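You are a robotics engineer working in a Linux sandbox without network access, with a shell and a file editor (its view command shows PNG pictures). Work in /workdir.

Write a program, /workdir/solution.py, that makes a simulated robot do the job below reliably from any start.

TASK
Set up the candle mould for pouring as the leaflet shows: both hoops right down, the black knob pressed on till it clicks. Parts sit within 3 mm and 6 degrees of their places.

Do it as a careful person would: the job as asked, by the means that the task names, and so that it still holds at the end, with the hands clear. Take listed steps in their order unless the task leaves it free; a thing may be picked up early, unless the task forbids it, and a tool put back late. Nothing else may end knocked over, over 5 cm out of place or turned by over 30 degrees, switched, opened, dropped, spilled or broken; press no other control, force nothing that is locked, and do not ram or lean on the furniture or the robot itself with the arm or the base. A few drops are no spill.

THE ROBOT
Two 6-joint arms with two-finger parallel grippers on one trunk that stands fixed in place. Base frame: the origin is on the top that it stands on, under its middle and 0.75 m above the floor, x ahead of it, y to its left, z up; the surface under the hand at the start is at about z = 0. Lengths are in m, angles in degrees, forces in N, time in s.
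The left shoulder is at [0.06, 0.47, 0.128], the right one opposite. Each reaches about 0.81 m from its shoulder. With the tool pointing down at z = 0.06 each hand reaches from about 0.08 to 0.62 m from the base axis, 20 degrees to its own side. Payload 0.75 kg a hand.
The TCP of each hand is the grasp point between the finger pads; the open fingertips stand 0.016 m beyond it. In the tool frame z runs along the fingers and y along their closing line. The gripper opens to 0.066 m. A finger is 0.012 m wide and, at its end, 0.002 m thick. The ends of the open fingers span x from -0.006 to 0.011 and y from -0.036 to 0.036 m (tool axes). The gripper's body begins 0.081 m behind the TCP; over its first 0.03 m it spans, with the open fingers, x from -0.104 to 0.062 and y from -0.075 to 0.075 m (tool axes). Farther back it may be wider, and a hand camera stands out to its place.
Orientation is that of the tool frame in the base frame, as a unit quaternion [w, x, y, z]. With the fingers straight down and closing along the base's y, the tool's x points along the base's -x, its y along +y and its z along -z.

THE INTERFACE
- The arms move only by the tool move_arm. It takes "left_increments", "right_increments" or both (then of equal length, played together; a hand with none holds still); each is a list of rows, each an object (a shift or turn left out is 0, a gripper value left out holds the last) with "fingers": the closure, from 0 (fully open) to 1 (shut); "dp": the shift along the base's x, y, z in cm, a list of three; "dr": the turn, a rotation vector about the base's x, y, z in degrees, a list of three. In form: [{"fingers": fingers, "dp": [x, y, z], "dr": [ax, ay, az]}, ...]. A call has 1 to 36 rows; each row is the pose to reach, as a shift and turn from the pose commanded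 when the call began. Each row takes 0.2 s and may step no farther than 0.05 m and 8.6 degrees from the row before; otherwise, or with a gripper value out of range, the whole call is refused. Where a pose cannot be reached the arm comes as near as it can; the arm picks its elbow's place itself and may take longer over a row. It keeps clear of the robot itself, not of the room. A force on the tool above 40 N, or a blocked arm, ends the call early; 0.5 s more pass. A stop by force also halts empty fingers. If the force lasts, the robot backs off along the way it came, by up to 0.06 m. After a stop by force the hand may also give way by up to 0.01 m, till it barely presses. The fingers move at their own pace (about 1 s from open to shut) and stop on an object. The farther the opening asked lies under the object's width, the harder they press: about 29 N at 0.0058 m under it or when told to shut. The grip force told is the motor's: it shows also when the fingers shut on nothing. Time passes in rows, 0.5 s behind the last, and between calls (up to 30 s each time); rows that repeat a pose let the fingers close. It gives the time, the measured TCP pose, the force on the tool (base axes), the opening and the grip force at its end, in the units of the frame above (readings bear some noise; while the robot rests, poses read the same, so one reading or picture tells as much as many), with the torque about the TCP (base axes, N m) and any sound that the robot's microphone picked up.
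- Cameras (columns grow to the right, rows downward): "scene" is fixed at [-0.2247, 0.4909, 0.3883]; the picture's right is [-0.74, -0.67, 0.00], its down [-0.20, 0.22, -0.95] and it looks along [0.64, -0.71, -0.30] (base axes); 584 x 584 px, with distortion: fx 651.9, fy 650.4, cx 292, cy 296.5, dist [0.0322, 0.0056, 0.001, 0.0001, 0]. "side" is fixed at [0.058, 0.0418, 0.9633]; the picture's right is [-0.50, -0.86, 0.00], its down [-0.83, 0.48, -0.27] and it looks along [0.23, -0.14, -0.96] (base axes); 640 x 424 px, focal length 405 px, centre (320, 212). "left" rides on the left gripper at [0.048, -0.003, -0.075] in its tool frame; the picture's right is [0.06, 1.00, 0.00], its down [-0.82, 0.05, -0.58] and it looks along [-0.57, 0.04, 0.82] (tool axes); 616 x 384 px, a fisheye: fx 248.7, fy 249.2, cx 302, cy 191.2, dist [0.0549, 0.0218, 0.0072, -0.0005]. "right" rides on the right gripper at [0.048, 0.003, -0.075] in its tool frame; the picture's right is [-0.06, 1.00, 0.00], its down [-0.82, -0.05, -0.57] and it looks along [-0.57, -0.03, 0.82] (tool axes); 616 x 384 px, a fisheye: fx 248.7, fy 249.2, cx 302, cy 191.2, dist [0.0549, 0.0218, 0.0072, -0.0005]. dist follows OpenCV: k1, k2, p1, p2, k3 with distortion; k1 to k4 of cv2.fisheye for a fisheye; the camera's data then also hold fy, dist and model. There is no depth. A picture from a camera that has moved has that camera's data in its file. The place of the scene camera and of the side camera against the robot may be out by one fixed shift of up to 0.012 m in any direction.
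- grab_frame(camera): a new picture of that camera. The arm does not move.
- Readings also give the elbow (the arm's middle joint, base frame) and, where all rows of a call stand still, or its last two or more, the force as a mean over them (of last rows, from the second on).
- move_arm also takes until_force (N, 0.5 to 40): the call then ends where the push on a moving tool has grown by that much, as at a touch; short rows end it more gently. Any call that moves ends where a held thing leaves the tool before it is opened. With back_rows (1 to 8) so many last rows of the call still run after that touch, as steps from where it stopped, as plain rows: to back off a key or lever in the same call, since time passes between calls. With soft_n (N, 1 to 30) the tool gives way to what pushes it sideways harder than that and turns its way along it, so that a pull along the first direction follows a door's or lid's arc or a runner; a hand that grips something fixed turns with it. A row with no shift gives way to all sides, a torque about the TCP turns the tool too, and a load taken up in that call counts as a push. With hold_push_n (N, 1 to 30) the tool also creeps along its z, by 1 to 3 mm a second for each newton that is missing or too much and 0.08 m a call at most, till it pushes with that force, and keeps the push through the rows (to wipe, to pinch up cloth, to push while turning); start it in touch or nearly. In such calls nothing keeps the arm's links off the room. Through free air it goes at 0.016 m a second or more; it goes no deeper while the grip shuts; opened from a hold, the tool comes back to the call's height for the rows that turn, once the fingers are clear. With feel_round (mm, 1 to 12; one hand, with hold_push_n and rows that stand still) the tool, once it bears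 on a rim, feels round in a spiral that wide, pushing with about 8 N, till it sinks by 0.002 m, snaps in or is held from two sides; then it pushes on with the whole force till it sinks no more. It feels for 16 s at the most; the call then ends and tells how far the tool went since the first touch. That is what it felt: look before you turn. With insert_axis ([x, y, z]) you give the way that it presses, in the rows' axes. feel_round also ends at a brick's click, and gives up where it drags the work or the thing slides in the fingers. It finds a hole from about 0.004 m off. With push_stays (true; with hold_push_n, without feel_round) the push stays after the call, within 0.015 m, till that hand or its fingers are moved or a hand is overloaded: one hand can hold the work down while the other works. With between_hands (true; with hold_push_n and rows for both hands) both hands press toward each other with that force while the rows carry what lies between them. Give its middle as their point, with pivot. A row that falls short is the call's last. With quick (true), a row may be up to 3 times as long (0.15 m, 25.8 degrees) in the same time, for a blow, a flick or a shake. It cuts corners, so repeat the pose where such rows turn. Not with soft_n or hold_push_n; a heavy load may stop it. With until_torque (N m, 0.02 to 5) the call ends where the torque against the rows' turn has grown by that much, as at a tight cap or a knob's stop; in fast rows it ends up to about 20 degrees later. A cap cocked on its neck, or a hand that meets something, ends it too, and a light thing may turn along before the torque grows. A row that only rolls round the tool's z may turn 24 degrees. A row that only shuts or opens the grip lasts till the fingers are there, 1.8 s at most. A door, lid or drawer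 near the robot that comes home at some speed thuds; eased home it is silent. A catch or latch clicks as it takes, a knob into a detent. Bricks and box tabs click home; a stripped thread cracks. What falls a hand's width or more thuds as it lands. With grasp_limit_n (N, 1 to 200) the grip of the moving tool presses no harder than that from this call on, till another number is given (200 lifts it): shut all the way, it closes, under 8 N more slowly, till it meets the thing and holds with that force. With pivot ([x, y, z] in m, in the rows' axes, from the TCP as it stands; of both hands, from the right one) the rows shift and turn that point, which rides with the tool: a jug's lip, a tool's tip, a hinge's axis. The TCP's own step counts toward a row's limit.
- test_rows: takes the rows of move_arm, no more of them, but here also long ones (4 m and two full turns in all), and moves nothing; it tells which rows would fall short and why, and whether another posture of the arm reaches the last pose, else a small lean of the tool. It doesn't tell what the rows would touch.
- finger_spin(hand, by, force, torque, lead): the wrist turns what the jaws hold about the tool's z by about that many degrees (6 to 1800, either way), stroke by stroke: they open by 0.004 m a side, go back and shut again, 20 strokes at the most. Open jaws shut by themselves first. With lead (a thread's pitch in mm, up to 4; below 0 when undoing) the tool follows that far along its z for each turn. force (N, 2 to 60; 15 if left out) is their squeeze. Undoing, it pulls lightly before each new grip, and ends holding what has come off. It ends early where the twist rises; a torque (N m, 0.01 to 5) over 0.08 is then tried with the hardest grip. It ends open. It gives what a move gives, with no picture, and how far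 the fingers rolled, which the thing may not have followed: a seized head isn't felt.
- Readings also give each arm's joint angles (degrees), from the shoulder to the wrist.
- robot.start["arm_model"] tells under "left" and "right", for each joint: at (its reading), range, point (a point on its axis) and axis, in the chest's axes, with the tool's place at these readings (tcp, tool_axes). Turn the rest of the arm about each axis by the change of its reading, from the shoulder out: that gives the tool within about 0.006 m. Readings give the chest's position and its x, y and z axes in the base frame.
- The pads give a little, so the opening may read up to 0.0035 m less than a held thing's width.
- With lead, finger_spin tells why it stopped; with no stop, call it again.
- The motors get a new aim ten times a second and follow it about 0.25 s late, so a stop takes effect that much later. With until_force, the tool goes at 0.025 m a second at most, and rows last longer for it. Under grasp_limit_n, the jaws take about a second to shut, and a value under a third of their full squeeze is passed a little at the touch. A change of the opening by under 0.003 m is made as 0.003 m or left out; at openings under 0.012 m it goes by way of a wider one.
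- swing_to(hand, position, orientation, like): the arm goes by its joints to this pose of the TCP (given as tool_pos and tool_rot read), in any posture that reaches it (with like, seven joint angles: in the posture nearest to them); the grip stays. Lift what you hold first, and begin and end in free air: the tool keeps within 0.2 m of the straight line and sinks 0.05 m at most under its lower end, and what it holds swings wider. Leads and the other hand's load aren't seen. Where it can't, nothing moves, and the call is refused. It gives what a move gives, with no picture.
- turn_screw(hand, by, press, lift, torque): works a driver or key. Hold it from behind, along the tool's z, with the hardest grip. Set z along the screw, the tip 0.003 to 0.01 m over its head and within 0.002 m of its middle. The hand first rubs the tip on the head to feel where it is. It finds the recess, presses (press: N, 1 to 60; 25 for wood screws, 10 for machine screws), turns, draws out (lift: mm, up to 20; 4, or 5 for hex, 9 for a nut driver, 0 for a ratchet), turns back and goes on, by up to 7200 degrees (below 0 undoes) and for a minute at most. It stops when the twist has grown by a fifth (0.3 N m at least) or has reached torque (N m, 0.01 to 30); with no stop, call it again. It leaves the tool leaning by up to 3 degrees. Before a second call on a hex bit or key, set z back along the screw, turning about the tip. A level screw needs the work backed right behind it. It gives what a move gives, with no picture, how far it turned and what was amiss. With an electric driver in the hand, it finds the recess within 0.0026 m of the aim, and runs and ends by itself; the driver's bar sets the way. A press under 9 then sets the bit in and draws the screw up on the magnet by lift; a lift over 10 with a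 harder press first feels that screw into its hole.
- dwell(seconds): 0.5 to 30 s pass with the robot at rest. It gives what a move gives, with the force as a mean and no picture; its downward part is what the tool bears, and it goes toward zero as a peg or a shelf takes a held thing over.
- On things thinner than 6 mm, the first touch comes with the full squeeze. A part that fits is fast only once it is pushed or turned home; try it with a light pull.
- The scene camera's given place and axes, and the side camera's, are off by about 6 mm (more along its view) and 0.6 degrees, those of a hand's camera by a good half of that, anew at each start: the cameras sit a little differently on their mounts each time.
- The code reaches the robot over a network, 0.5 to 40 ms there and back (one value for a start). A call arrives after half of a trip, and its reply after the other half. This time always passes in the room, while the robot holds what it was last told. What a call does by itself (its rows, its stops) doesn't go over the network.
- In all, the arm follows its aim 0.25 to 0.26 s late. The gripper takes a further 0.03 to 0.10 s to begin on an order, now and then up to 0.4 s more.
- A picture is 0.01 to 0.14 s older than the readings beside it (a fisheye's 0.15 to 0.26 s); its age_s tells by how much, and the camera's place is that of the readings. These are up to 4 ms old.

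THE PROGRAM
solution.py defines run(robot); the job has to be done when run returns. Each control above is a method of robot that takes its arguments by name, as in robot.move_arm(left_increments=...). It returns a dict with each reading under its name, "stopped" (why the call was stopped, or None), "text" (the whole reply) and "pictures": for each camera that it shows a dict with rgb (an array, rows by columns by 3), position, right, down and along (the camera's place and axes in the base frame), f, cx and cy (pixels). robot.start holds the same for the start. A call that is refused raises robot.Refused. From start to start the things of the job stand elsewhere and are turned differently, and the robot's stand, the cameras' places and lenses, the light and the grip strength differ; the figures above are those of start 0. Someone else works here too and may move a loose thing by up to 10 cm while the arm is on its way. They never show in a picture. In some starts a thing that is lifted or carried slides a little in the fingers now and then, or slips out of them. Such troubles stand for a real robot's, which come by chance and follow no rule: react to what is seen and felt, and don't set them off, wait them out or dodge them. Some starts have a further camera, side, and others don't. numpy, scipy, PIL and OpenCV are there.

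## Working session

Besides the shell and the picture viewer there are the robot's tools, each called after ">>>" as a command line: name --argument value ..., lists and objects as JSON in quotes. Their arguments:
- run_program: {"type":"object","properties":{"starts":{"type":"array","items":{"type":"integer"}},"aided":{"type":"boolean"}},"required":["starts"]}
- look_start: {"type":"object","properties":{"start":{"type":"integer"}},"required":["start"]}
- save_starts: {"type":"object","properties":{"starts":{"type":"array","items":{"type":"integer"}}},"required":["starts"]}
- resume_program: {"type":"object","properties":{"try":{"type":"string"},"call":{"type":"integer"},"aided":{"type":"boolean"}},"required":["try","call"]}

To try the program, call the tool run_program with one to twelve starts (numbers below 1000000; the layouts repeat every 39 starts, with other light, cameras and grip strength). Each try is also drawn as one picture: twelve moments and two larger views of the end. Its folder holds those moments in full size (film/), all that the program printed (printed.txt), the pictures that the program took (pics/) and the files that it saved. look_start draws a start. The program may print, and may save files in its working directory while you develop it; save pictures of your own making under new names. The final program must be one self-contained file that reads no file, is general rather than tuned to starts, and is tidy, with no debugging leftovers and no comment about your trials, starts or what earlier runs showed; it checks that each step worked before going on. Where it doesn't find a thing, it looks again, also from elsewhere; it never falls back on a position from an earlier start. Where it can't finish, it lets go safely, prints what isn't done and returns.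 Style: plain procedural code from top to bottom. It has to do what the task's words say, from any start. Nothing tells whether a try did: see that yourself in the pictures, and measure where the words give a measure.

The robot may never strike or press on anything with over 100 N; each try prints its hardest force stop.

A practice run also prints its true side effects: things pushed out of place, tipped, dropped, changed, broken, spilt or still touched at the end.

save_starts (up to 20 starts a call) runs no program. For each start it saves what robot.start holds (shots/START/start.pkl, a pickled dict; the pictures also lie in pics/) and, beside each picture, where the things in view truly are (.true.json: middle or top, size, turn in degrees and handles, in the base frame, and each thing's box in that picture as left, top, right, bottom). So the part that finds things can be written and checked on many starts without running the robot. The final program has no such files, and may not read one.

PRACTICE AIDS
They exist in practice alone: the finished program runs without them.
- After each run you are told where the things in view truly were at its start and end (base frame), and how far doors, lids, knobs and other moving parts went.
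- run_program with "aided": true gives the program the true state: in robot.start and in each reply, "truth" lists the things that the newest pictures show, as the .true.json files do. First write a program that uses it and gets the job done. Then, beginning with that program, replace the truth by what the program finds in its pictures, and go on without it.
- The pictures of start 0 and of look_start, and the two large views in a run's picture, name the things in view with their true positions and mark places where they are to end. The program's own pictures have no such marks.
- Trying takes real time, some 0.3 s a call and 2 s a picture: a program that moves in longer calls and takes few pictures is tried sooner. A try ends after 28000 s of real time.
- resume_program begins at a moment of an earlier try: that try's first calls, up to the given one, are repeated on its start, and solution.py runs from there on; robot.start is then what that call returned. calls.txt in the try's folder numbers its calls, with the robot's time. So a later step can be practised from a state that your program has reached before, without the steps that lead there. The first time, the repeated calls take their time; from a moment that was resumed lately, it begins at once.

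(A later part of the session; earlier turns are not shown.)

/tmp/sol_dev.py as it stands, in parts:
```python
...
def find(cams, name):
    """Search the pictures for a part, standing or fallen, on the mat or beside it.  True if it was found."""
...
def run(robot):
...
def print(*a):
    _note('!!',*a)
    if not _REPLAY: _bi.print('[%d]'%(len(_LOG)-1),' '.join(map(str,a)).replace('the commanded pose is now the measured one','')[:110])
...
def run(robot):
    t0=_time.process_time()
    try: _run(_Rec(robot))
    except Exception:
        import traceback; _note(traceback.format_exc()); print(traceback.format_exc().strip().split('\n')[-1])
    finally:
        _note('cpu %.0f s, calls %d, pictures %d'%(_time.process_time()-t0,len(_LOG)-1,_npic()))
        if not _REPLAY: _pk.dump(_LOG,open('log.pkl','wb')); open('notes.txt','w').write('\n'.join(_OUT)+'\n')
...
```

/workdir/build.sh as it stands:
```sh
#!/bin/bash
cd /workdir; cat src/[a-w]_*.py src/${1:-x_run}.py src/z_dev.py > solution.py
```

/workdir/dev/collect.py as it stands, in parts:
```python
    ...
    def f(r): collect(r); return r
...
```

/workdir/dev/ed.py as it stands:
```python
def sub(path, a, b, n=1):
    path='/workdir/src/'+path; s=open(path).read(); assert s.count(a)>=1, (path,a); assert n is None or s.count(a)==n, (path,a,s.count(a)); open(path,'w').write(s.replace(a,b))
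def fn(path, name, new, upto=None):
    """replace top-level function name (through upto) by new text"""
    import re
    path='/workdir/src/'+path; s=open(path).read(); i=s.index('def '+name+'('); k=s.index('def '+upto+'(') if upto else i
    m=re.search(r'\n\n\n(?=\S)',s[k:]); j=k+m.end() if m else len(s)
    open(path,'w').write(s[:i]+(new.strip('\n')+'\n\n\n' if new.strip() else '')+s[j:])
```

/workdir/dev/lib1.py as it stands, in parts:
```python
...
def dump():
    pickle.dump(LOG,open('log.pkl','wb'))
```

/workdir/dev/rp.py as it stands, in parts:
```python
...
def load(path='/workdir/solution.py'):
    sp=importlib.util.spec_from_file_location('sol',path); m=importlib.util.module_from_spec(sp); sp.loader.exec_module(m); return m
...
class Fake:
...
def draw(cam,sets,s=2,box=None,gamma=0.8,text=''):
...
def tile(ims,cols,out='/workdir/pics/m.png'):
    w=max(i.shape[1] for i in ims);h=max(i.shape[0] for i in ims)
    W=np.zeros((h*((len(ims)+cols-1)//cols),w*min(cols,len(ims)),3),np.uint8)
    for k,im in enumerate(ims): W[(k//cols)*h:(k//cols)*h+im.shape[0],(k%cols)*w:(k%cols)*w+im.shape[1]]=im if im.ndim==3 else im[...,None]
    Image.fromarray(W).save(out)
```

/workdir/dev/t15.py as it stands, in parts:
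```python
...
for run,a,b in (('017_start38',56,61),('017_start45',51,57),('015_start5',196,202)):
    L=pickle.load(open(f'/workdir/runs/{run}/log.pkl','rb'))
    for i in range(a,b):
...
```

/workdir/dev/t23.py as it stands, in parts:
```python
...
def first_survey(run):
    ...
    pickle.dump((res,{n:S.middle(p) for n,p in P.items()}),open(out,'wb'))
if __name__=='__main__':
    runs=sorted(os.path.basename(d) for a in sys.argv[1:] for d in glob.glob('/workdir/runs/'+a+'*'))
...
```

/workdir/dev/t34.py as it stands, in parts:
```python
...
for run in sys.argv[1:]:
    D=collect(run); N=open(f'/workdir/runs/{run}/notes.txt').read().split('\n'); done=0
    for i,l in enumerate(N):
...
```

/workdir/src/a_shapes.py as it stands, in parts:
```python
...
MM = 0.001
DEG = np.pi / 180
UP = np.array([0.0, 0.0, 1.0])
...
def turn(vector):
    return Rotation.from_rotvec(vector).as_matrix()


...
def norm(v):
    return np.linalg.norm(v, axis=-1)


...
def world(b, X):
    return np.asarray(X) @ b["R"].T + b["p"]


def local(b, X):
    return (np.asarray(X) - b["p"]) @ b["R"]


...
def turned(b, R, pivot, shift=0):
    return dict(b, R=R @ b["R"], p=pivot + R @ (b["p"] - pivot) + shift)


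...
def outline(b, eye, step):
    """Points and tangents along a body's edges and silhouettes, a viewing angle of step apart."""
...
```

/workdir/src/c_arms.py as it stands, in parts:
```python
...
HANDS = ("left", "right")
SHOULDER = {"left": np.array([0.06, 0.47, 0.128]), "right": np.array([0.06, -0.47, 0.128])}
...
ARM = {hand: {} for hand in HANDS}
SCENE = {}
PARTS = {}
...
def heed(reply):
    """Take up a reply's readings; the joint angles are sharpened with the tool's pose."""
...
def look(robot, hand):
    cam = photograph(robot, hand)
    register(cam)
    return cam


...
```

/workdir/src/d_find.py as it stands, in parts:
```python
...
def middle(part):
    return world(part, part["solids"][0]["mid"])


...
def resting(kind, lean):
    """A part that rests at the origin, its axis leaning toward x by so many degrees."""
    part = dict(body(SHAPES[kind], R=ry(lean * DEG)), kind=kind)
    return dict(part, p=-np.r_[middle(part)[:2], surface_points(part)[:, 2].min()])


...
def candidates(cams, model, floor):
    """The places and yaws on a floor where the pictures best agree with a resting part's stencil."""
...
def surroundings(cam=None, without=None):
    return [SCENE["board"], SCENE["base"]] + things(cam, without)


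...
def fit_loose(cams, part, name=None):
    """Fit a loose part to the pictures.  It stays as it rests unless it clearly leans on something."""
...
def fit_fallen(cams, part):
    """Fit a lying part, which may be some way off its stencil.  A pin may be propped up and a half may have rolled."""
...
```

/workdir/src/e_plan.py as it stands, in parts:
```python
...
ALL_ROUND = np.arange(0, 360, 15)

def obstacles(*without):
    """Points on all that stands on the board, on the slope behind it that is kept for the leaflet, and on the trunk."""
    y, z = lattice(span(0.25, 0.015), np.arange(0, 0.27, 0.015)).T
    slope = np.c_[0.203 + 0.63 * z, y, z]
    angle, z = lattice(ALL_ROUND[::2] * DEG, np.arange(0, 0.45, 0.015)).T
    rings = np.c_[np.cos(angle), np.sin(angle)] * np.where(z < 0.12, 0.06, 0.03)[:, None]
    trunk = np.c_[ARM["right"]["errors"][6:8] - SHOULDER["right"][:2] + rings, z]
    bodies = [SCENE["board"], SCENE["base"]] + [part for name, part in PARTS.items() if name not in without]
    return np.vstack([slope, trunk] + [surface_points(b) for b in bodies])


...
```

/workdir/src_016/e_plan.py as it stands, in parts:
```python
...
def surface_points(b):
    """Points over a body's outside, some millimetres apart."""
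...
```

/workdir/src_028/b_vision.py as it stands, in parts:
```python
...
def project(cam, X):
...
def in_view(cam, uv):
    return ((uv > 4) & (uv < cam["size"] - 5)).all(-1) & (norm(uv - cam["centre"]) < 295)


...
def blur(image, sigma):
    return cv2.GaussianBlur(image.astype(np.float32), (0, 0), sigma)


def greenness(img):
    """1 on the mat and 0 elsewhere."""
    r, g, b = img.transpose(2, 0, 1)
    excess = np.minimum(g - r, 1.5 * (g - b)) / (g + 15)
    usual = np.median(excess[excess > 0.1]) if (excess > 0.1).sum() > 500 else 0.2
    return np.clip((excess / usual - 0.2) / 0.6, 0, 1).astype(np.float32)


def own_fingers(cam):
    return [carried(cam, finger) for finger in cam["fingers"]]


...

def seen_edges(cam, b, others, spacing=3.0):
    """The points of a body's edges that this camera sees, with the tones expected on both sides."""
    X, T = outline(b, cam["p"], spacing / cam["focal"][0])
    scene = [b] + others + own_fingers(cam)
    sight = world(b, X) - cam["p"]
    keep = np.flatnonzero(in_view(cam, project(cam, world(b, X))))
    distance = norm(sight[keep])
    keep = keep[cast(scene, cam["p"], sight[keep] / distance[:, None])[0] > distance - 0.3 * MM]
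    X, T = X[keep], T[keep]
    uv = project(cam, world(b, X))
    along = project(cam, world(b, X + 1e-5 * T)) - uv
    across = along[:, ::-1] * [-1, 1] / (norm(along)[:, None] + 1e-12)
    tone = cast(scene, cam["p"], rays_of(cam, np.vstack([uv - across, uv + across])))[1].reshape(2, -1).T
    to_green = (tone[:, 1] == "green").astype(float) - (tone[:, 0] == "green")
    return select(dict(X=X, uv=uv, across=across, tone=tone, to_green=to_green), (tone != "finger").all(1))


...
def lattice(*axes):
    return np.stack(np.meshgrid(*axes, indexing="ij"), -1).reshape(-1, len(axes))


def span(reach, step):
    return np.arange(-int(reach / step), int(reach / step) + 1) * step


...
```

View /workdir/pics/m.png

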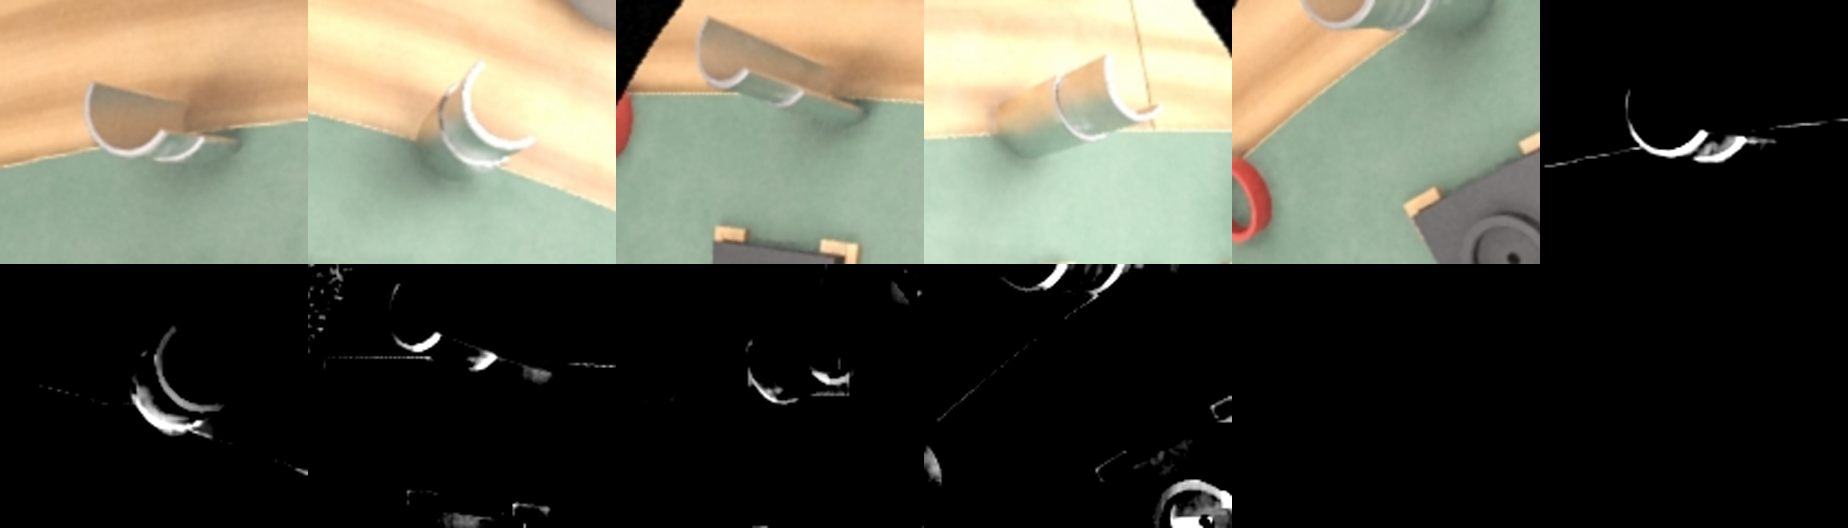

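```bash
cd /workdir; ./build.sh; cp solution.py /tmp/sol_dev.py; cd dev; mkdir -p sv; cat > mksv.py <<'E'
from t23 import *
def job(run):
    out=f'sv/{run.split("start")[1]}.pkl'
    if os.path.exists(out): return
    try: S,cams=first_survey(run)
    except Exception as e: print(run,'fails',repr(e)); return
    rgb={id(c):None for c in cams}
    with contextlib.redirect_stdout(io.StringIO()):
        for name in reversed(S.KINDS): S.find(cams,name)
    slim=[{k:(v.astype(np.float16) if k=='img' else v) for k,v in c.items() if k not in('green','looks','grain')} for c in cams]
    pickle.dump((slim,dict(S.PARTS),S.ARM),open(out,'wb'))
    if len(S.PARTS)<8: print(run,'missing',[n for n in S.KINDS if n not in S.PARTS],flush=True)
if __name__=='__main__':
    runs={}
    for d in sorted(glob.glob('/workdir/runs/0[123]*')):
        r=os.path.basename(d)
        if int(r[:3])>=16 and 'start' in r and os.path.exists(d+'/log.pkl') and '== pin' in open(d+'/notes.txt').read()[:400]: runs[r.split('start')[1]]=r
    print(len(runs),flush=True)
    with Pool(2) as p: p.map(job,list(runs.values()),1)
E
df -h /workdir | tail -1; export OMP_NUM_THREADS=1; (python3 mksv.py > /tmp/mksv.txt 2>&1; echo done >> /tmp/mksv.txt) & sleep 5; cat /tmp/mksv.txt; cd ../runs; for s in 199 200 201 202 203 205; do echo "#### $s"; grep -A22 DROP 031_start$s/notes.txt | grep -v "^==" | cut -c1-200 | head -24; done
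```

```text
/dev/vda        252G   16G   66G  20% /
94
#### 199
  DROP first half [ -31. -172.] falls toward [0.97 0.23]
!! first half: dropped by the harness
  take first half 13.43 right tilt 85 open 51 pinch (2.0 0.0 74.0) (-32.7 -177.3 32.5)
  fit pic21 first half 0.24/52 (-33.6 -178.8 32.0) moved (-0.9 -1.4 -0.4) (5.0 0.6 0.1)
  fit pic22 first half 0.09/32 (-33.7 -180.3 31.5) moved (-0.1 -1.5 -0.5) (0.1 -0.3 0.5)
!! first half: it isn't where it was
  take first half 12.21 right tilt 85 open 51 pinch (2.0 0.0 74.0) (-32.9 -177.3 33.6)
  fit pic25 first half 0.21/45 (-33.7 -178.9 32.7) moved (-0.9 -1.6 -0.9) (7.7 0.7 0.6)
  fit pic26 first half 0.03/12 (-33.8 -179.1 32.5) moved (-0.1 -0.2 -0.2) (-1.2 -0.5 0.2)
!! first half: it isn't where it was
  take first half 20.68 right tilt 95 open 54 pinch (2.0 0.0 35.0) (-26.7 -176.4 33.7)
  fit pic29 first half 0.11/45 (-28.0 -175.7 27.9) moved (-1.3 0.7 -5.9) (9.1 -4.3 -0.8)
!! first half: it isn't where it was
  take first half inf None None (-32.9 -175.4 32.2)
!! first half: neither hand can get at it
--
  DROP second half [105. -91.] falls toward [-0.94 -0.33]
!! second half: dropped by the harness
  take second half inf None None (105.0 -96.3 32.1)
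!! second half: neither hand can get at it
  take second half inf None None (101.8 -98.5 31.0)
!! second half: neither hand can get at it
  take second half 10.60 right tilt 85 open 51 pinch (2.0 0.0 74.0) (107.7 -95.4 30.8)
  fit pic60 second half 0.32/80 (105.6 -94.9 27.4) moved (-2.1 0.5 -3.3) (1.3 3.0 -0.4)
#### 200
  DROP first half [ -51. -221.] falls toward [ 0.43 -0.9 ]
!! first half: dropped by the harness
  take first half 6.58 right tilt 55 open 60 pinch (10.5 0.0 50.0) (-49.6 -220.6 9.2)
  fit pic26 first half 0.29/73 (-50.5 -221.6 8.6) moved (-0.8 -0.9 -0.6) (1.4 -2.6 1.6)
  fit pic27 first half 0.20/68 (-49.2 -221.2 7.8) moved (1.3 0.3 -0.8) (-2.7 5.1 -1.0)
  settle 2 (0.7 0.4 -3.1)
  shut 43.7
  held pic28 first half 0.39/122 at (140.0 -316.1 25.3) change (0.8 -0.8 -1.3) (0.5 1.1 -0.3)
  settle 1 (-0.7 -0.4 0.1)
  foot put (140.4 -321.0 9.5) [-5.8, -2.3, 0.7]
  take first half 0.30 right tilt 0 open 56 pinch (8.0 0.0 90.0) (140.4 -321.0 9.0)
  fit pic29 first half 0.60/160 (140.0 -320.6 9.1) moved (-0.4 0.4 0.1) (-0.0 0.2 3.1)
  fit pic30 first half 0.50/167 (140.1 -320.3 10.0) moved (0.1 0.2 0.9) (0.2 -0.1 -0.8)
  settle 0 (-0.4 -0.1 1.1)
  shut 40.4
  held pic31 first half 0.45/134 at (0.4 -54.1 45.4) change (-0.5 0.1 0.9) (0.1 0.0 -0.4)
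  held pic32 first half 0.47/140 at (-0.3 -8.3 43.5) change (-0.4 -0.5 -0.1) (0.3 -0.2 0.2)
  settle 2 (0.1 -0.1 1.2)
--
  DROP second half [ -45. -283.] falls toward [-0.95 -0.3 ]
!! second half: dropped by the harness
  take second half 7.89 right tilt 65 open 60 pinch (2.0 0.0 50.0) (-47.2 -285.9 31.5)
  fit pic42 second half 0.15/47 (-50.0 -287.3 31.8) moved (-2.8 -1.4 0.3) (5.6 1.7 -0.2)
  call 174 ["right hand out of reach, approached as far as the arm can: row 6 (row 6: the arm would meet the robot's body; short by 0.013 m and 1.0 degrees)"]
#### 201
  DROP first half [ -31. -172.] falls toward [0.97 0.23]
!! first half: dropped by the harness
  take first half inf None None (-29.3 -172.6 9.5)
!! first half: neither hand can get at it
  take first half inf None None (70.8 -152.8 31.9)
!! first half: neither hand can get at it
  take first half 11.81 right tilt 85 open 51 pinch (2.0 0.0 74.0) (70.7 -155.5 32.1)
  fit pic25 first half 0.26/58 (67.8 -155.4 32.4) moved (-2.9 0.2 0.3) (1.0 -0.1 0.5)
  fit pic26 first half 0.04/16 (67.5 -156.0 32.4) moved (-0.3 -0.6 0.0) (-1.5 -0.3 -0.0)
!! first half: it isn't where it was
  take first half inf None None (70.8 -152.2 32.1)
!! first half: neither hand can get at it
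  take first half 9.78 right tilt 85 open 51 pinch (10.5 0.0 74.0) (-31.3 -167.9 9.1)
#### 202
  DROP first half [ -51. -221.] falls toward [ 0.43 -0.9 ]
!! first half: dropped by the harness
  take first half 8.38 right tilt 85 open 57 pinch (10.5 0.0 74.0) (-46.4 -220.9 9.2)
  fit pic21 first half 0.49/57 (-46.6 -220.5 8.7) moved (-0.2 0.4 -0.4) (0.0 0.2 -0.0)
  fit pic22 first half 0.15/41 (-46.8 -220.5 9.6) moved (-0.2 0.0 0.9) (-0.7 4.1 0.2)
  settle 2 (-0.2 -0.3 -0.4)
  shut 39.7
  register pic23 0.60/156 (4.8 -2.9 3.1)
  held pic23 first half 0.44/111 at (160.5 -336.5 30.7) change (-0.4 0.1 0.1) (0.1 -0.7 0.1)
  settle 1 (0.6 -0.1 1.1)
  foot put (159.6 -339.6 8.1) [-2.8, 0.7, 2.3]
  take first half 0.28 right tilt 0 open 56 pinch (8.0 0.0 90.0) (159.6 -339.6 9.0)
  fit pic24 first half 0.51/121 (161.7 -339.5 8.0) moved (2.2 0.0 -1.0) (-0.0 -0.0 4.5)
  fit pic25 first half 0.65/199 (161.7 -339.3 8.0) moved (-0.0 0.3 -0.1) (0.0 0.0 -6.7)
  settle 2 (-0.2 -1.1 0.1)
  shut 40.8
  held pic26 first half 0.56/170 at (-0.2 -54.1 47.1) change (-0.9 -0.2 -0.3) (0.1 -0.0 -0.1)
  held pic27 first half 0.59/176 at (-0.9 -9.5 44.8) change (-0.1 -0.4 -0.1) (0.3 -0.1 0.5)
--
  DROP second half [ -45. -283.] falls toward [-0.95 -0.3 ]
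!! second half: dropped by the harness
  take second half 8.06 right tilt 65 open 60 pinch (2.0 0.0 50.0) (-43.8 -286.0 31.8)
  fit pic34 second half 0.14/44 (-44.6 -288.6 31.3) moved (-0.8 -2.6 -0.5) (-4.6 -1.0 -1.3)
  call 130 ["right hand out of reach, approached as far as the arm can: row 7 (row 7: the arm would meet the robot's body; short by 0.012 m and 0.0 degrees)"]
#### 203
  DROP first half [ -31. -172.] falls toward [0.97 0.23]
!! first half: dropped by the harness
  take first half 11.90 right tilt 85 open 51 pinch (2.0 0.0 74.0) (-33.1 -177.7 33.0)
  fit pic21 first half 0.27/56 (-34.3 -179.0 32.5) moved (-1.1 -1.3 -0.5) (5.0 0.9 0.0)
  fit pic22 first half 0.07/24 (-34.6 -179.0 32.5) moved (-0.3 0.0 0.1) (-1.1 -0.3 -0.0)
!! first half: it isn't where it was
  take first half 11.70 right tilt 85 open 51 pinch (2.0 0.0 74.0) (-33.1 -177.5 32.6)
  fit pic25 first half 0.26/55 (-34.5 -179.0 32.2) moved (-1.4 -1.5 -0.5) (4.7 0.7 0.1)
  fit pic26 first half 0.07/25 (-35.6 -179.0 32.5) moved (-1.1 -0.0 0.3) (-3.4 -0.7 -0.1)
!! first half: it isn't where it was
  take first half 11.28 right tilt 85 open 51 pinch (2.0 0.0 74.0) (-32.9 -177.5 33.2)
  fit pic29 first half 0.27/56 (-33.6 -178.8 32.6) moved (-0.7 -1.3 -0.6) (6.7 1.0 0.2)
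  fit pic30 first half 0.09/32 (-33.3 -178.6 32.7) moved (0.3 0.2 0.1) (-5.3 -1.0 -0.2)
!! first half: it isn't where it was
  take first half 12.02 right tilt 85 open 51 pinch (2.0 0.0 74.0) (-32.7 -177.1 32.9)
#### 205
  DROP first half [ -54. -185.] falls toward [0.95 0.3 ]
!! first half: dropped by the harness
  take first half inf None None (-53.4 -185.9 9.6)
!! first half: neither hand can get at it
  take first half 7.27 right tilt 65 open 60 pinch (2.0 0.0 50.0) (-50.0 -189.3 31.2)
  fit pic23 first half 0.19/64 (-48.9 -190.1 35.7) moved (1.2 -0.8 4.5) (-7.3 2.8 0.7)
  fit pic24 first half 0.15/74 (-48.4 -190.0 36.1) moved (0.5 0.1 0.4) (3.5 1.3 0.0)
  settle 1 (-0.8 0.5 0.3)
  shut 0.0
!! first half: the fingers missed it
  take first half inf None None (-55.2 -177.1 9.4)
!! first half: neither hand can get at it
  take first half inf None None (44.0 -152.5 31.7)
!! first half: neither hand can get at it
```

```bash
cd /workdir/dev; cat > t37.py <<'E'
from rp import *
ims=[]
for a in sys.argv[1:]:
    run,pics=a.split(':'); L=Fake(run).L; P=[list(r['pictures'].values())[0]['rgb'] for n,k,r in L if n=='grab_frame']
    for p in map(int,pics.split(',')): ims.append(draw(dict(img=P[p-1].astype(np.float32)),[],1.5,(150,0,460,240),gamma=1,text=f'{run[9:]} {p}'))
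tile(ims,4)
E
python3 t37.py 031_start203:19,20,21,22 031_start200:24,25,26,27 031_start205:21,22,23,24; cat /tmp/mksv.txt; ls sv | wc -l
```

```text
94
2
```

View /workdir/pics/m.png

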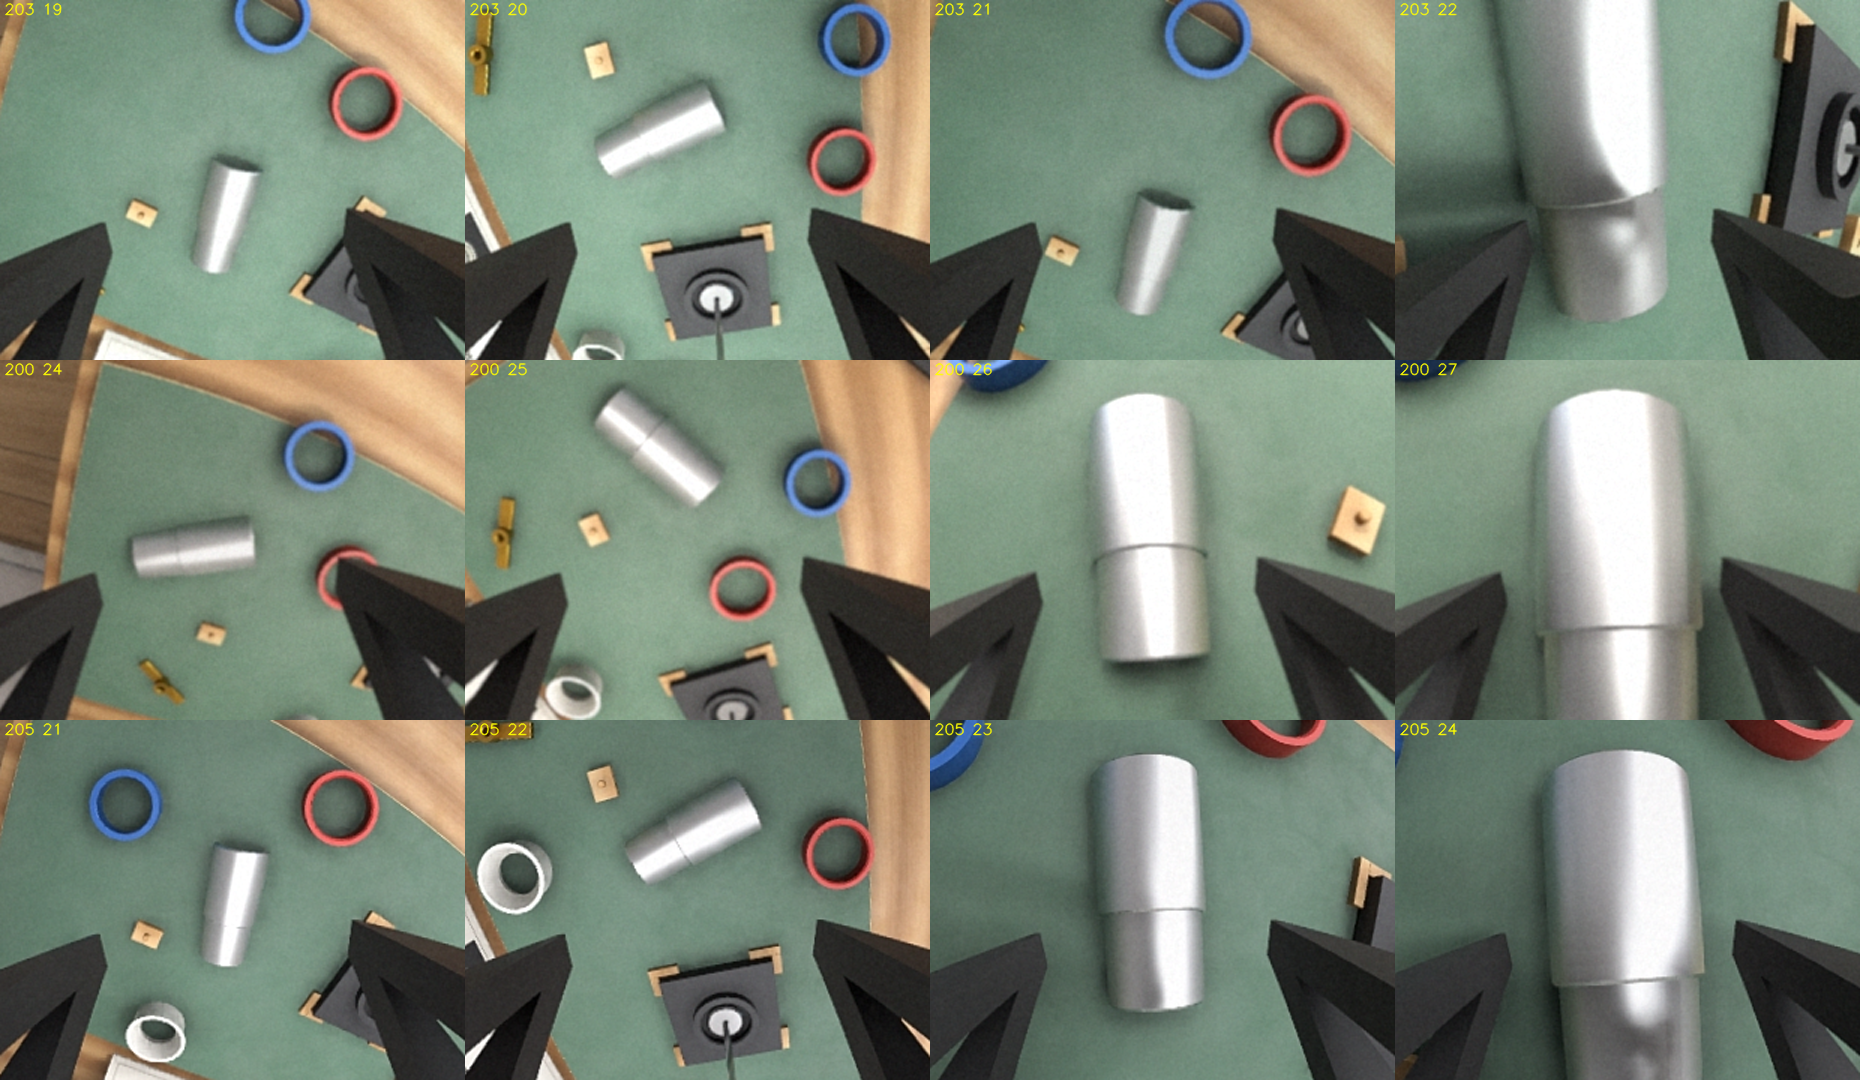

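```bash
cd /workdir/dev; cat > t32.py <<'E'
from rp import *
from scipy.spatial.transform import Rotation
S=load()
for run in ('031_start200','031_start202','027_start164'):
  L=Fake(run).L; c=0
  for i,(n,k,r) in enumerate(L):
    if n=='move_arm' and "robot's body" in r['text'] and c<3:
        c+=1
        w,x,y,z=r['right_tool_rot']; R=Rotation.from_quat([x,y,z,w]).as_matrix(); p=np.array(r['right_tool_pos']); print(run,i,p*1e3,'x',R[:,0],'z',R[:,2],r['right_joint angles'],r['right_elbow'])
        tool=dict(p=p,R=R); b=S.PALM_BOXES; sh=S.SHOULDER['right']
        for nm,post in (('base',np.linspace(sh*[1,1,0],sh,20)),('upper',np.linspace(sh,r['right_elbow'],30))):
            X=S.local(tool,post); print('   gap to',nm,np.linalg.norm(np.maximum(0,np.maximum(b[:,::2]-X[:,None],X[:,None]-b[:,1::2])),axis=-1).min(0)*1e3,end='')
        print('  wrist from shoulder',(p-0.1997*R[:,2]-sh)*1e3)
E
python3 t32.py; ls sv | wc -l
```

```text
031_start200 174 [ 234.6 -409.5   72.4] x [0.84 0.37 0.39] z [ 0.47 -0.17 -0.86] [50.0, -36.3, 0.0, 158.6, -36.8, 52.6, -128.1] [-0.0229, -0.5688, 0.4051]
   gap to base [ 44.01 183.37 102.39]   gap to upper [ 43.88 183.37  97.84]  wrist from shoulder [ 79.84  95.02 116.76]
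031_start200 179 [ 232.6 -406.6   71.9] x [0.85 0.36 0.39] z [ 0.48 -0.22 -0.85] [54.5, -33.6, 0.0, 158.0, -39.0, 55.7, -121.0] [-0.0071, -0.5649, 0.4108]
   gap to base [ 43.14 183.06 102.6 ]   gap to upper [ 40.45 183.06  95.46]  wrist from shoulder [ 76.2  107.17 113.23]
031_start200 184 [ 232.2 -410.1   72.3] x [0.85 0.35 0.39] z [ 0.47 -0.18 -0.86] [51.2, -36.1, 0.0, 158.6, -36.8, 53.7, -125.6] [-0.0211, -0.57, 0.405]
   gap to base [ 41.78 181.21 100.94]   gap to upper [ 41.32 181.21  95.36]  wrist from shoulder [ 78.17  96.53 116.63]
031_start202 130 [ 255.2 -432.7   66. ] x [0.89 0.16 0.42] z [ 0.34  0.36 -0.87] [-15.1, -33.4, 0.0, 158.3, 37.2, 46.1, 126.9] [-0.0508, -0.4401, 0.4109]
   gap to base [ 50.3  192.31 105.48]   gap to upper [ 48.7  192.31 100.59]  wrist from shoulder [126.56 -34.47 111.26]
031_start202 135 [ 244.4 -431.4   80.3] x [0.85 0.24 0.46] z [ 0.4   0.26 -0.88] [-7.0, -44.1, 0.0, 159.6, 25.6, 44.8, 140.1] [-0.1049, -0.4499, 0.3849]
   gap to base [ 40.89 181.06  97.91]   gap to upper [ 40.89 181.06  96.21]  wrist from shoulder [104.23 -12.65 127.88]
031_start202 142 [ 235.7 -410.8   80.6] x [0.82 0.39 0.43] z [ 0.49 -0.07 -0.87] [43.3, -43.2, 0.0, 159.7, -31.3, 48.4, -140.4] [-0.0579, -0.581, 0.3871]
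   gap to base [ 41.76 181.27  99.4 ]   gap to upper [ 41.76 181.27  97.95]  wrist from shoulder [ 77.47  73.38 125.89]
027_start164 97 [215.9 -34.8  79.3] x [-0.2   0.12 -0.97] z [ 0.85 -0.47 -0.23] [91.5, 50.4, 0.0, 69.1, -61.9, 108.5, 128.5] [0.053, -0.2012, 0.2729]
   gap to base [406.54 460.87 458.19]   gap to upper [164.73 292.52 219.18]  wrist from shoulder [-13.71 530.01  -2.62]
3
```

```bash
cd /workdir; python3 - <<'E'
import sys; sys.path.insert(0,'dev')
from ed import *
fn('e_plan.py','obstacles','''
def robot_points():
    """Points on the trunk and on the arms' feet."""
    angle, z = lattice(ALL_ROUND[::2] * DEG, np.arange(0, 0.45, 0.015)).T
    rings = np.c_[np.cos(angle), np.sin(angle), 0 * z]
    foot, post = (radius * rings + np.outer(z, UP) for radius in (0.06, 0.03))
    points = [foot[z < 0.12], post[z > 0.12]] + [foot[z < 0.2] + SHOULDER[hand] * [1, 1, 0] for hand in HANDS]
    return np.vstack(points) + ARM["right"]["errors"][6:9] - SHOULDER["right"]


def obstacles(*without):
    """Points on all that stands on the board, on the slope behind it that is kept for the leaflet, and on the robot."""
    y, z = lattice(span(0.25, 0.015), np.arange(0, 0.27, 0.015)).T
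    slope = np.c_[0.203 + 0.63 * z, y, z]
    bodies = [SCENE["board"], SCENE["base"]] + [part for name, part in PARTS.items() if name not in without]
    return np.vstack([slope, robot_points()] + [surface_points(b) for b in bodies])
''')
E
cd dev; cat > quick.py <<'E'
"""calibrated cams for all pictures of a run, without replaying the planning"""
from t23 import *
def quick(run):
    out=f'/workdir/runs/{run}/quick.pkl'
    if os.path.exists(out): return pickle.load(open(out,'rb'))
    S,cams=first_survey(run); F=Fake(run); marks=sorted(int(f[5:-4]) for f in os.listdir(f'/workdir/runs/{run}') if f.startswith('mark_'))
    D={}; pic=len(cams)
    for i,(n,k,r) in enumerate(F.L):
        if i<26: continue
        if n=='grab_frame':
            pic+=1
            class R: grab_frame=staticmethod(lambda camera: r)
            with contextlib.redirect_stdout(io.StringIO()): c=S.look(R,k['camera'])
            D[pic]=dict(cam={a:b for a,b in c.items() if a not in('img','green')},rgb=r['pictures'][k['camera']]['rgb'],PARTS=dict(S.PARTS),SCENE=dict(S.SCENE))
        else: S.heed(r)
        if i in marks:
            a,s,p,l=pickle.load(open(f'/workdir/runs/{run}/mark_{i}.pkl','rb')); S.ARM.update(a); S.SCENE.update(s); S.PARTS.clear(); S.PARTS.update(p)
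    pickle.dump(D,open(out,'wb')); return D
def cam_of(S,D,p):
    img=S.blur(D[p]['rgb'],0.6); return dict(D[p]['cam'],img=img,green=S.greenness(img))
def use(S,D,p):
    S.PARTS.clear(); S.PARTS.update(D[p]['PARTS']); S.SCENE.update(D[p]['SCENE'])
    for h in S.HANDS: S.ARM[h]['holds']=None
if __name__=='__main__':
    for r in sys.argv[1:]: quick(r)
E
export OMP_NUM_THREADS=1; time python3 quick.py 031_start198 031_start199 031_start200 031_start201 031_start202 031_start203 031_start205; ls sv | wc -l; cd ../runs; for s in 198 199 200 201 202 203 205; do echo -n "$s: "; grep -A4 DROP 031_start$s/notes.txt | grep -E "DROP|^==" | sed 's/.*pic \([0-9]*\))/\1/' | tr '\n' ' '; echo; done
```

```text
7
198:   DROP first half [ -31. -172.] falls toward [0.97 0.23] 18 20   DROP second half [ -72. -111.] falls toward [ 0.83 -0.56] 31 33 
199:   DROP first half [ -31. -172.] falls toward [0.97 0.23] 18 20   DROP second half [105. -91.] falls toward [-0.94 -0.33] 53 55 
200:   DROP first half [ -51. -221.] falls toward [ 0.43 -0.9 ] 23 25   DROP second half [ -45. -283.] falls toward [-0.95 -0.3 ] 39 41 
201:   DROP first half [ -31. -172.] falls toward [0.97 0.23] 18 20 
202:   DROP first half [ -51. -221.] falls toward [ 0.43 -0.9 ] 18 20   DROP second half [ -45. -283.] falls toward [-0.95 -0.3 ] 31 33 
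203:   DROP first half [ -31. -172.] falls toward [0.97 0.23] 18 20 
205:   DROP first half [ -54. -185.] falls toward [0.95 0.3 ] 18 20 
real	1m10.216s
user	0m43.394s
sys	0m2.130s
```

```bash
cd /workdir; python3 - <<'E'
import sys; sys.path.insert(0,'dev')
from ed import *
sub('b_vision.py','''def seen_edges(cam, b, others, spacing=3.0):
    """The points of a body's edges that this camera sees, with the tones expected on both sides."""
    X, T = outline(b, cam["p"], spacing / cam["focal"][0])
    scene = [b] + others + own_fingers(cam)
    sight = world(b, X) - cam["p"]
    keep = np.flatnonzero(in_view(cam, project(cam, world(b, X))))
''','''def face_down(b):
    """Whether a body is a half that lies on its cut faces.  Then its flanks mirror the ground and don't show."""
    return b.get("kind") == "half" and b["R"][2, 0] > 0.8


def seen_edges(cam, b, others, spacing=3.0):
    """The points of a body's edges that this camera sees, with the tones expected on both sides."""
    X, T = outline(b, cam["p"], spacing / cam["focal"][0])
    scene = [b] + others + own_fingers(cam)
    sight = world(b, X) - cam["p"]
    flank = face_down(b) & ((X[:, 0] < 8 * MM) | (np.abs(T[:, 2]) > 0.5))
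    keep = np.flatnonzero(in_view(cam, project(cam, world(b, X))) & ~flank)
''')
E
./build.sh; cd dev; cat > t38.py <<'E'
from quick import *
S=load(); C=[]; ims=[]
S._HOOK[:]=[lambda tag,*a: C.append(a) if tag=='candidate' else None]
CASES=[(198,'first',19,(.97,.23)),(198,'second',32,(.83,-.56)),(199,'first',19,(.97,.23)),(199,'second',54,(-.94,-.33)),(200,'first',24,(.43,-.9)),(200,'second',40,(-.95,-.3)),(201,'first',19,(.97,.23)),(202,'first',19,(.43,-.9)),(202,'second',32,(-.95,-.3)),(203,'first',19,(.97,.23)),(205,'first',19,(.95,.3))]
def flip(p): return S.turned(p,S.turn(np.pi*p['R'][:,0]),S.middle(p))
for n,name,p0,way in CASES:
    D=quick(f'031_start{n}'); name+=' half'; use(S,D,p0); S.PARTS.pop(name,None); cams=[cam_of(S,D,p) for p in (p0,p0+1)]; C.clear()
    for lean in (90,-90):
        for score,g in S.candidates(cams,S.resting('half',lean),S.MAT)[:2]:
            C.append((name,score,dict(S.fit_fallen(cams,g),name=name,score=score),S.MAT,lean))
    d=lambda b:'+' if b['R'][:2,2]@way>0 else '-'
    print(n,' | '.join('%.0f%s s%.2f %.2f/%.0f'%(c[4],d(c[2]),c[1],c[2]['fit'],c[2]['support']) for c in C),end=' ')
    part=[c[2] for c in C if c[4]<0 and d(c[2])=='+'][0]; print((part['p']*1e3).round(),end=' ')
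    for cam in cams[:1]+[cam_of(S,D,p0+2)]:
        x=S.fit_loose([cam],part,name) if cam is not cams[0] else part
        u,v=S.project(cam,S.middle(x)).astype(int); u=np.clip(u,70,546); v=np.clip(v,70,314)
        ims.append(draw(cam,[(S.seen_edges(cam,x,S.surroundings(None,name))['uv'],(255,0,255))],2.2,(u-70,v-70,u+70,v+70),gamma=1.3,text='%d %.2f/%.0f'%(n,x['fit'],x['support'])))
    y=S.fit_loose([cam],flip(x),name); print('[%.2f/%.0f v %.2f/%.0f]'%(x['fit'],x['support'],y['fit'],y['support']),(x['p']*1e3).round(),flush=True)
tile(ims,6)
E
OMP_NUM_THREADS=1 python3 t38.py
```

```text
198 90+ s0.76 0.31/115 | 90- s0.76 0.26/105 | -90+ s0.79 0.44/55 | -90- s0.79 0.36/46 [ -30. -174.    8.] [0.34/24 v 0.33/23] [ -30. -174.    8.]
198 90+ s0.74 0.28/104 | 90- s0.74 0.28/101 | -90+ s0.77 0.46/51 | -90- s0.77 0.31/35 [ -70. -112.    8.] [0.43/45 v 0.33/34] [ -70. -113.    9.]
199 90+ s0.75 0.23/87 | 90- s0.75 0.20/79 | -90+ s0.78 0.30/38 | -90- s0.78 0.33/44 [ -29. -173.    9.] [0.32/23 v 0.30/22] [ -30. -172.    9.]
199 90+ s0.74 0.23/93 | 90- s0.74 0.21/85 | -90+ s0.77 0.39/49 | -90- s0.77 0.30/38 [103. -92.   6.] [0.52/35 v 0.39/26] [104. -91.   6.]
200 90+ s0.76 0.22/79 | 90- s0.76 0.22/73 | -90+ s0.79 0.42/47 | -90- s0.79 0.37/46 [ -48. -220.   10.] [0.46/54 v 0.30/34] [ -50. -220.    9.]
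200 90+ s0.79 0.29/112 | 90- s0.79 0.27/105 | -90+ s0.82 0.42/52 | -90- s0.82 0.29/36 [ -49. -282.    6.] [0.47/49 v 0.39/40] [ -49. -285.    7.]
201 90+ s0.77 0.25/100 | 90- s0.77 0.23/89 | -90+ s0.80 0.45/56 | -90- s0.80 0.38/49 [ -29. -173.    9.] [0.43/29 v 0.33/22] [ -30. -172.    9.]
202 90+ s0.78 0.30/116 | 90- s0.78 0.25/99 | -90+ s0.81 0.50/61 | -90- s0.81 0.35/40 [ -47. -220.    9.] [0.55/40 v 0.40/30] [ -44. -219.   10.]
202 90+ s0.79 0.33/131 | 90- s0.79 0.31/124 | -90+ s0.82 0.47/60 | -90- s0.82 0.29/37 [ -47. -278.    9.] [0.49/52 v 0.38/35] [ -46. -282.    8.]
203 90+ s0.73 0.29/113 | 90- s0.73 0.28/110 | -90+ s0.76 0.39/49 | -90- s0.76 0.37/48 [ -29. -172.    8.] [0.30/20 v 0.28/20] [ -29. -170.    8.]
205 90+ s0.78 0.25/95 | 90- s0.78 0.25/102 | -90+ s0.81 0.47/62 | -90- s0.81 0.38/51 [ -53. -186.    7.] [0.45/29 v 0.38/26] [ -53. -186.    7.]
```

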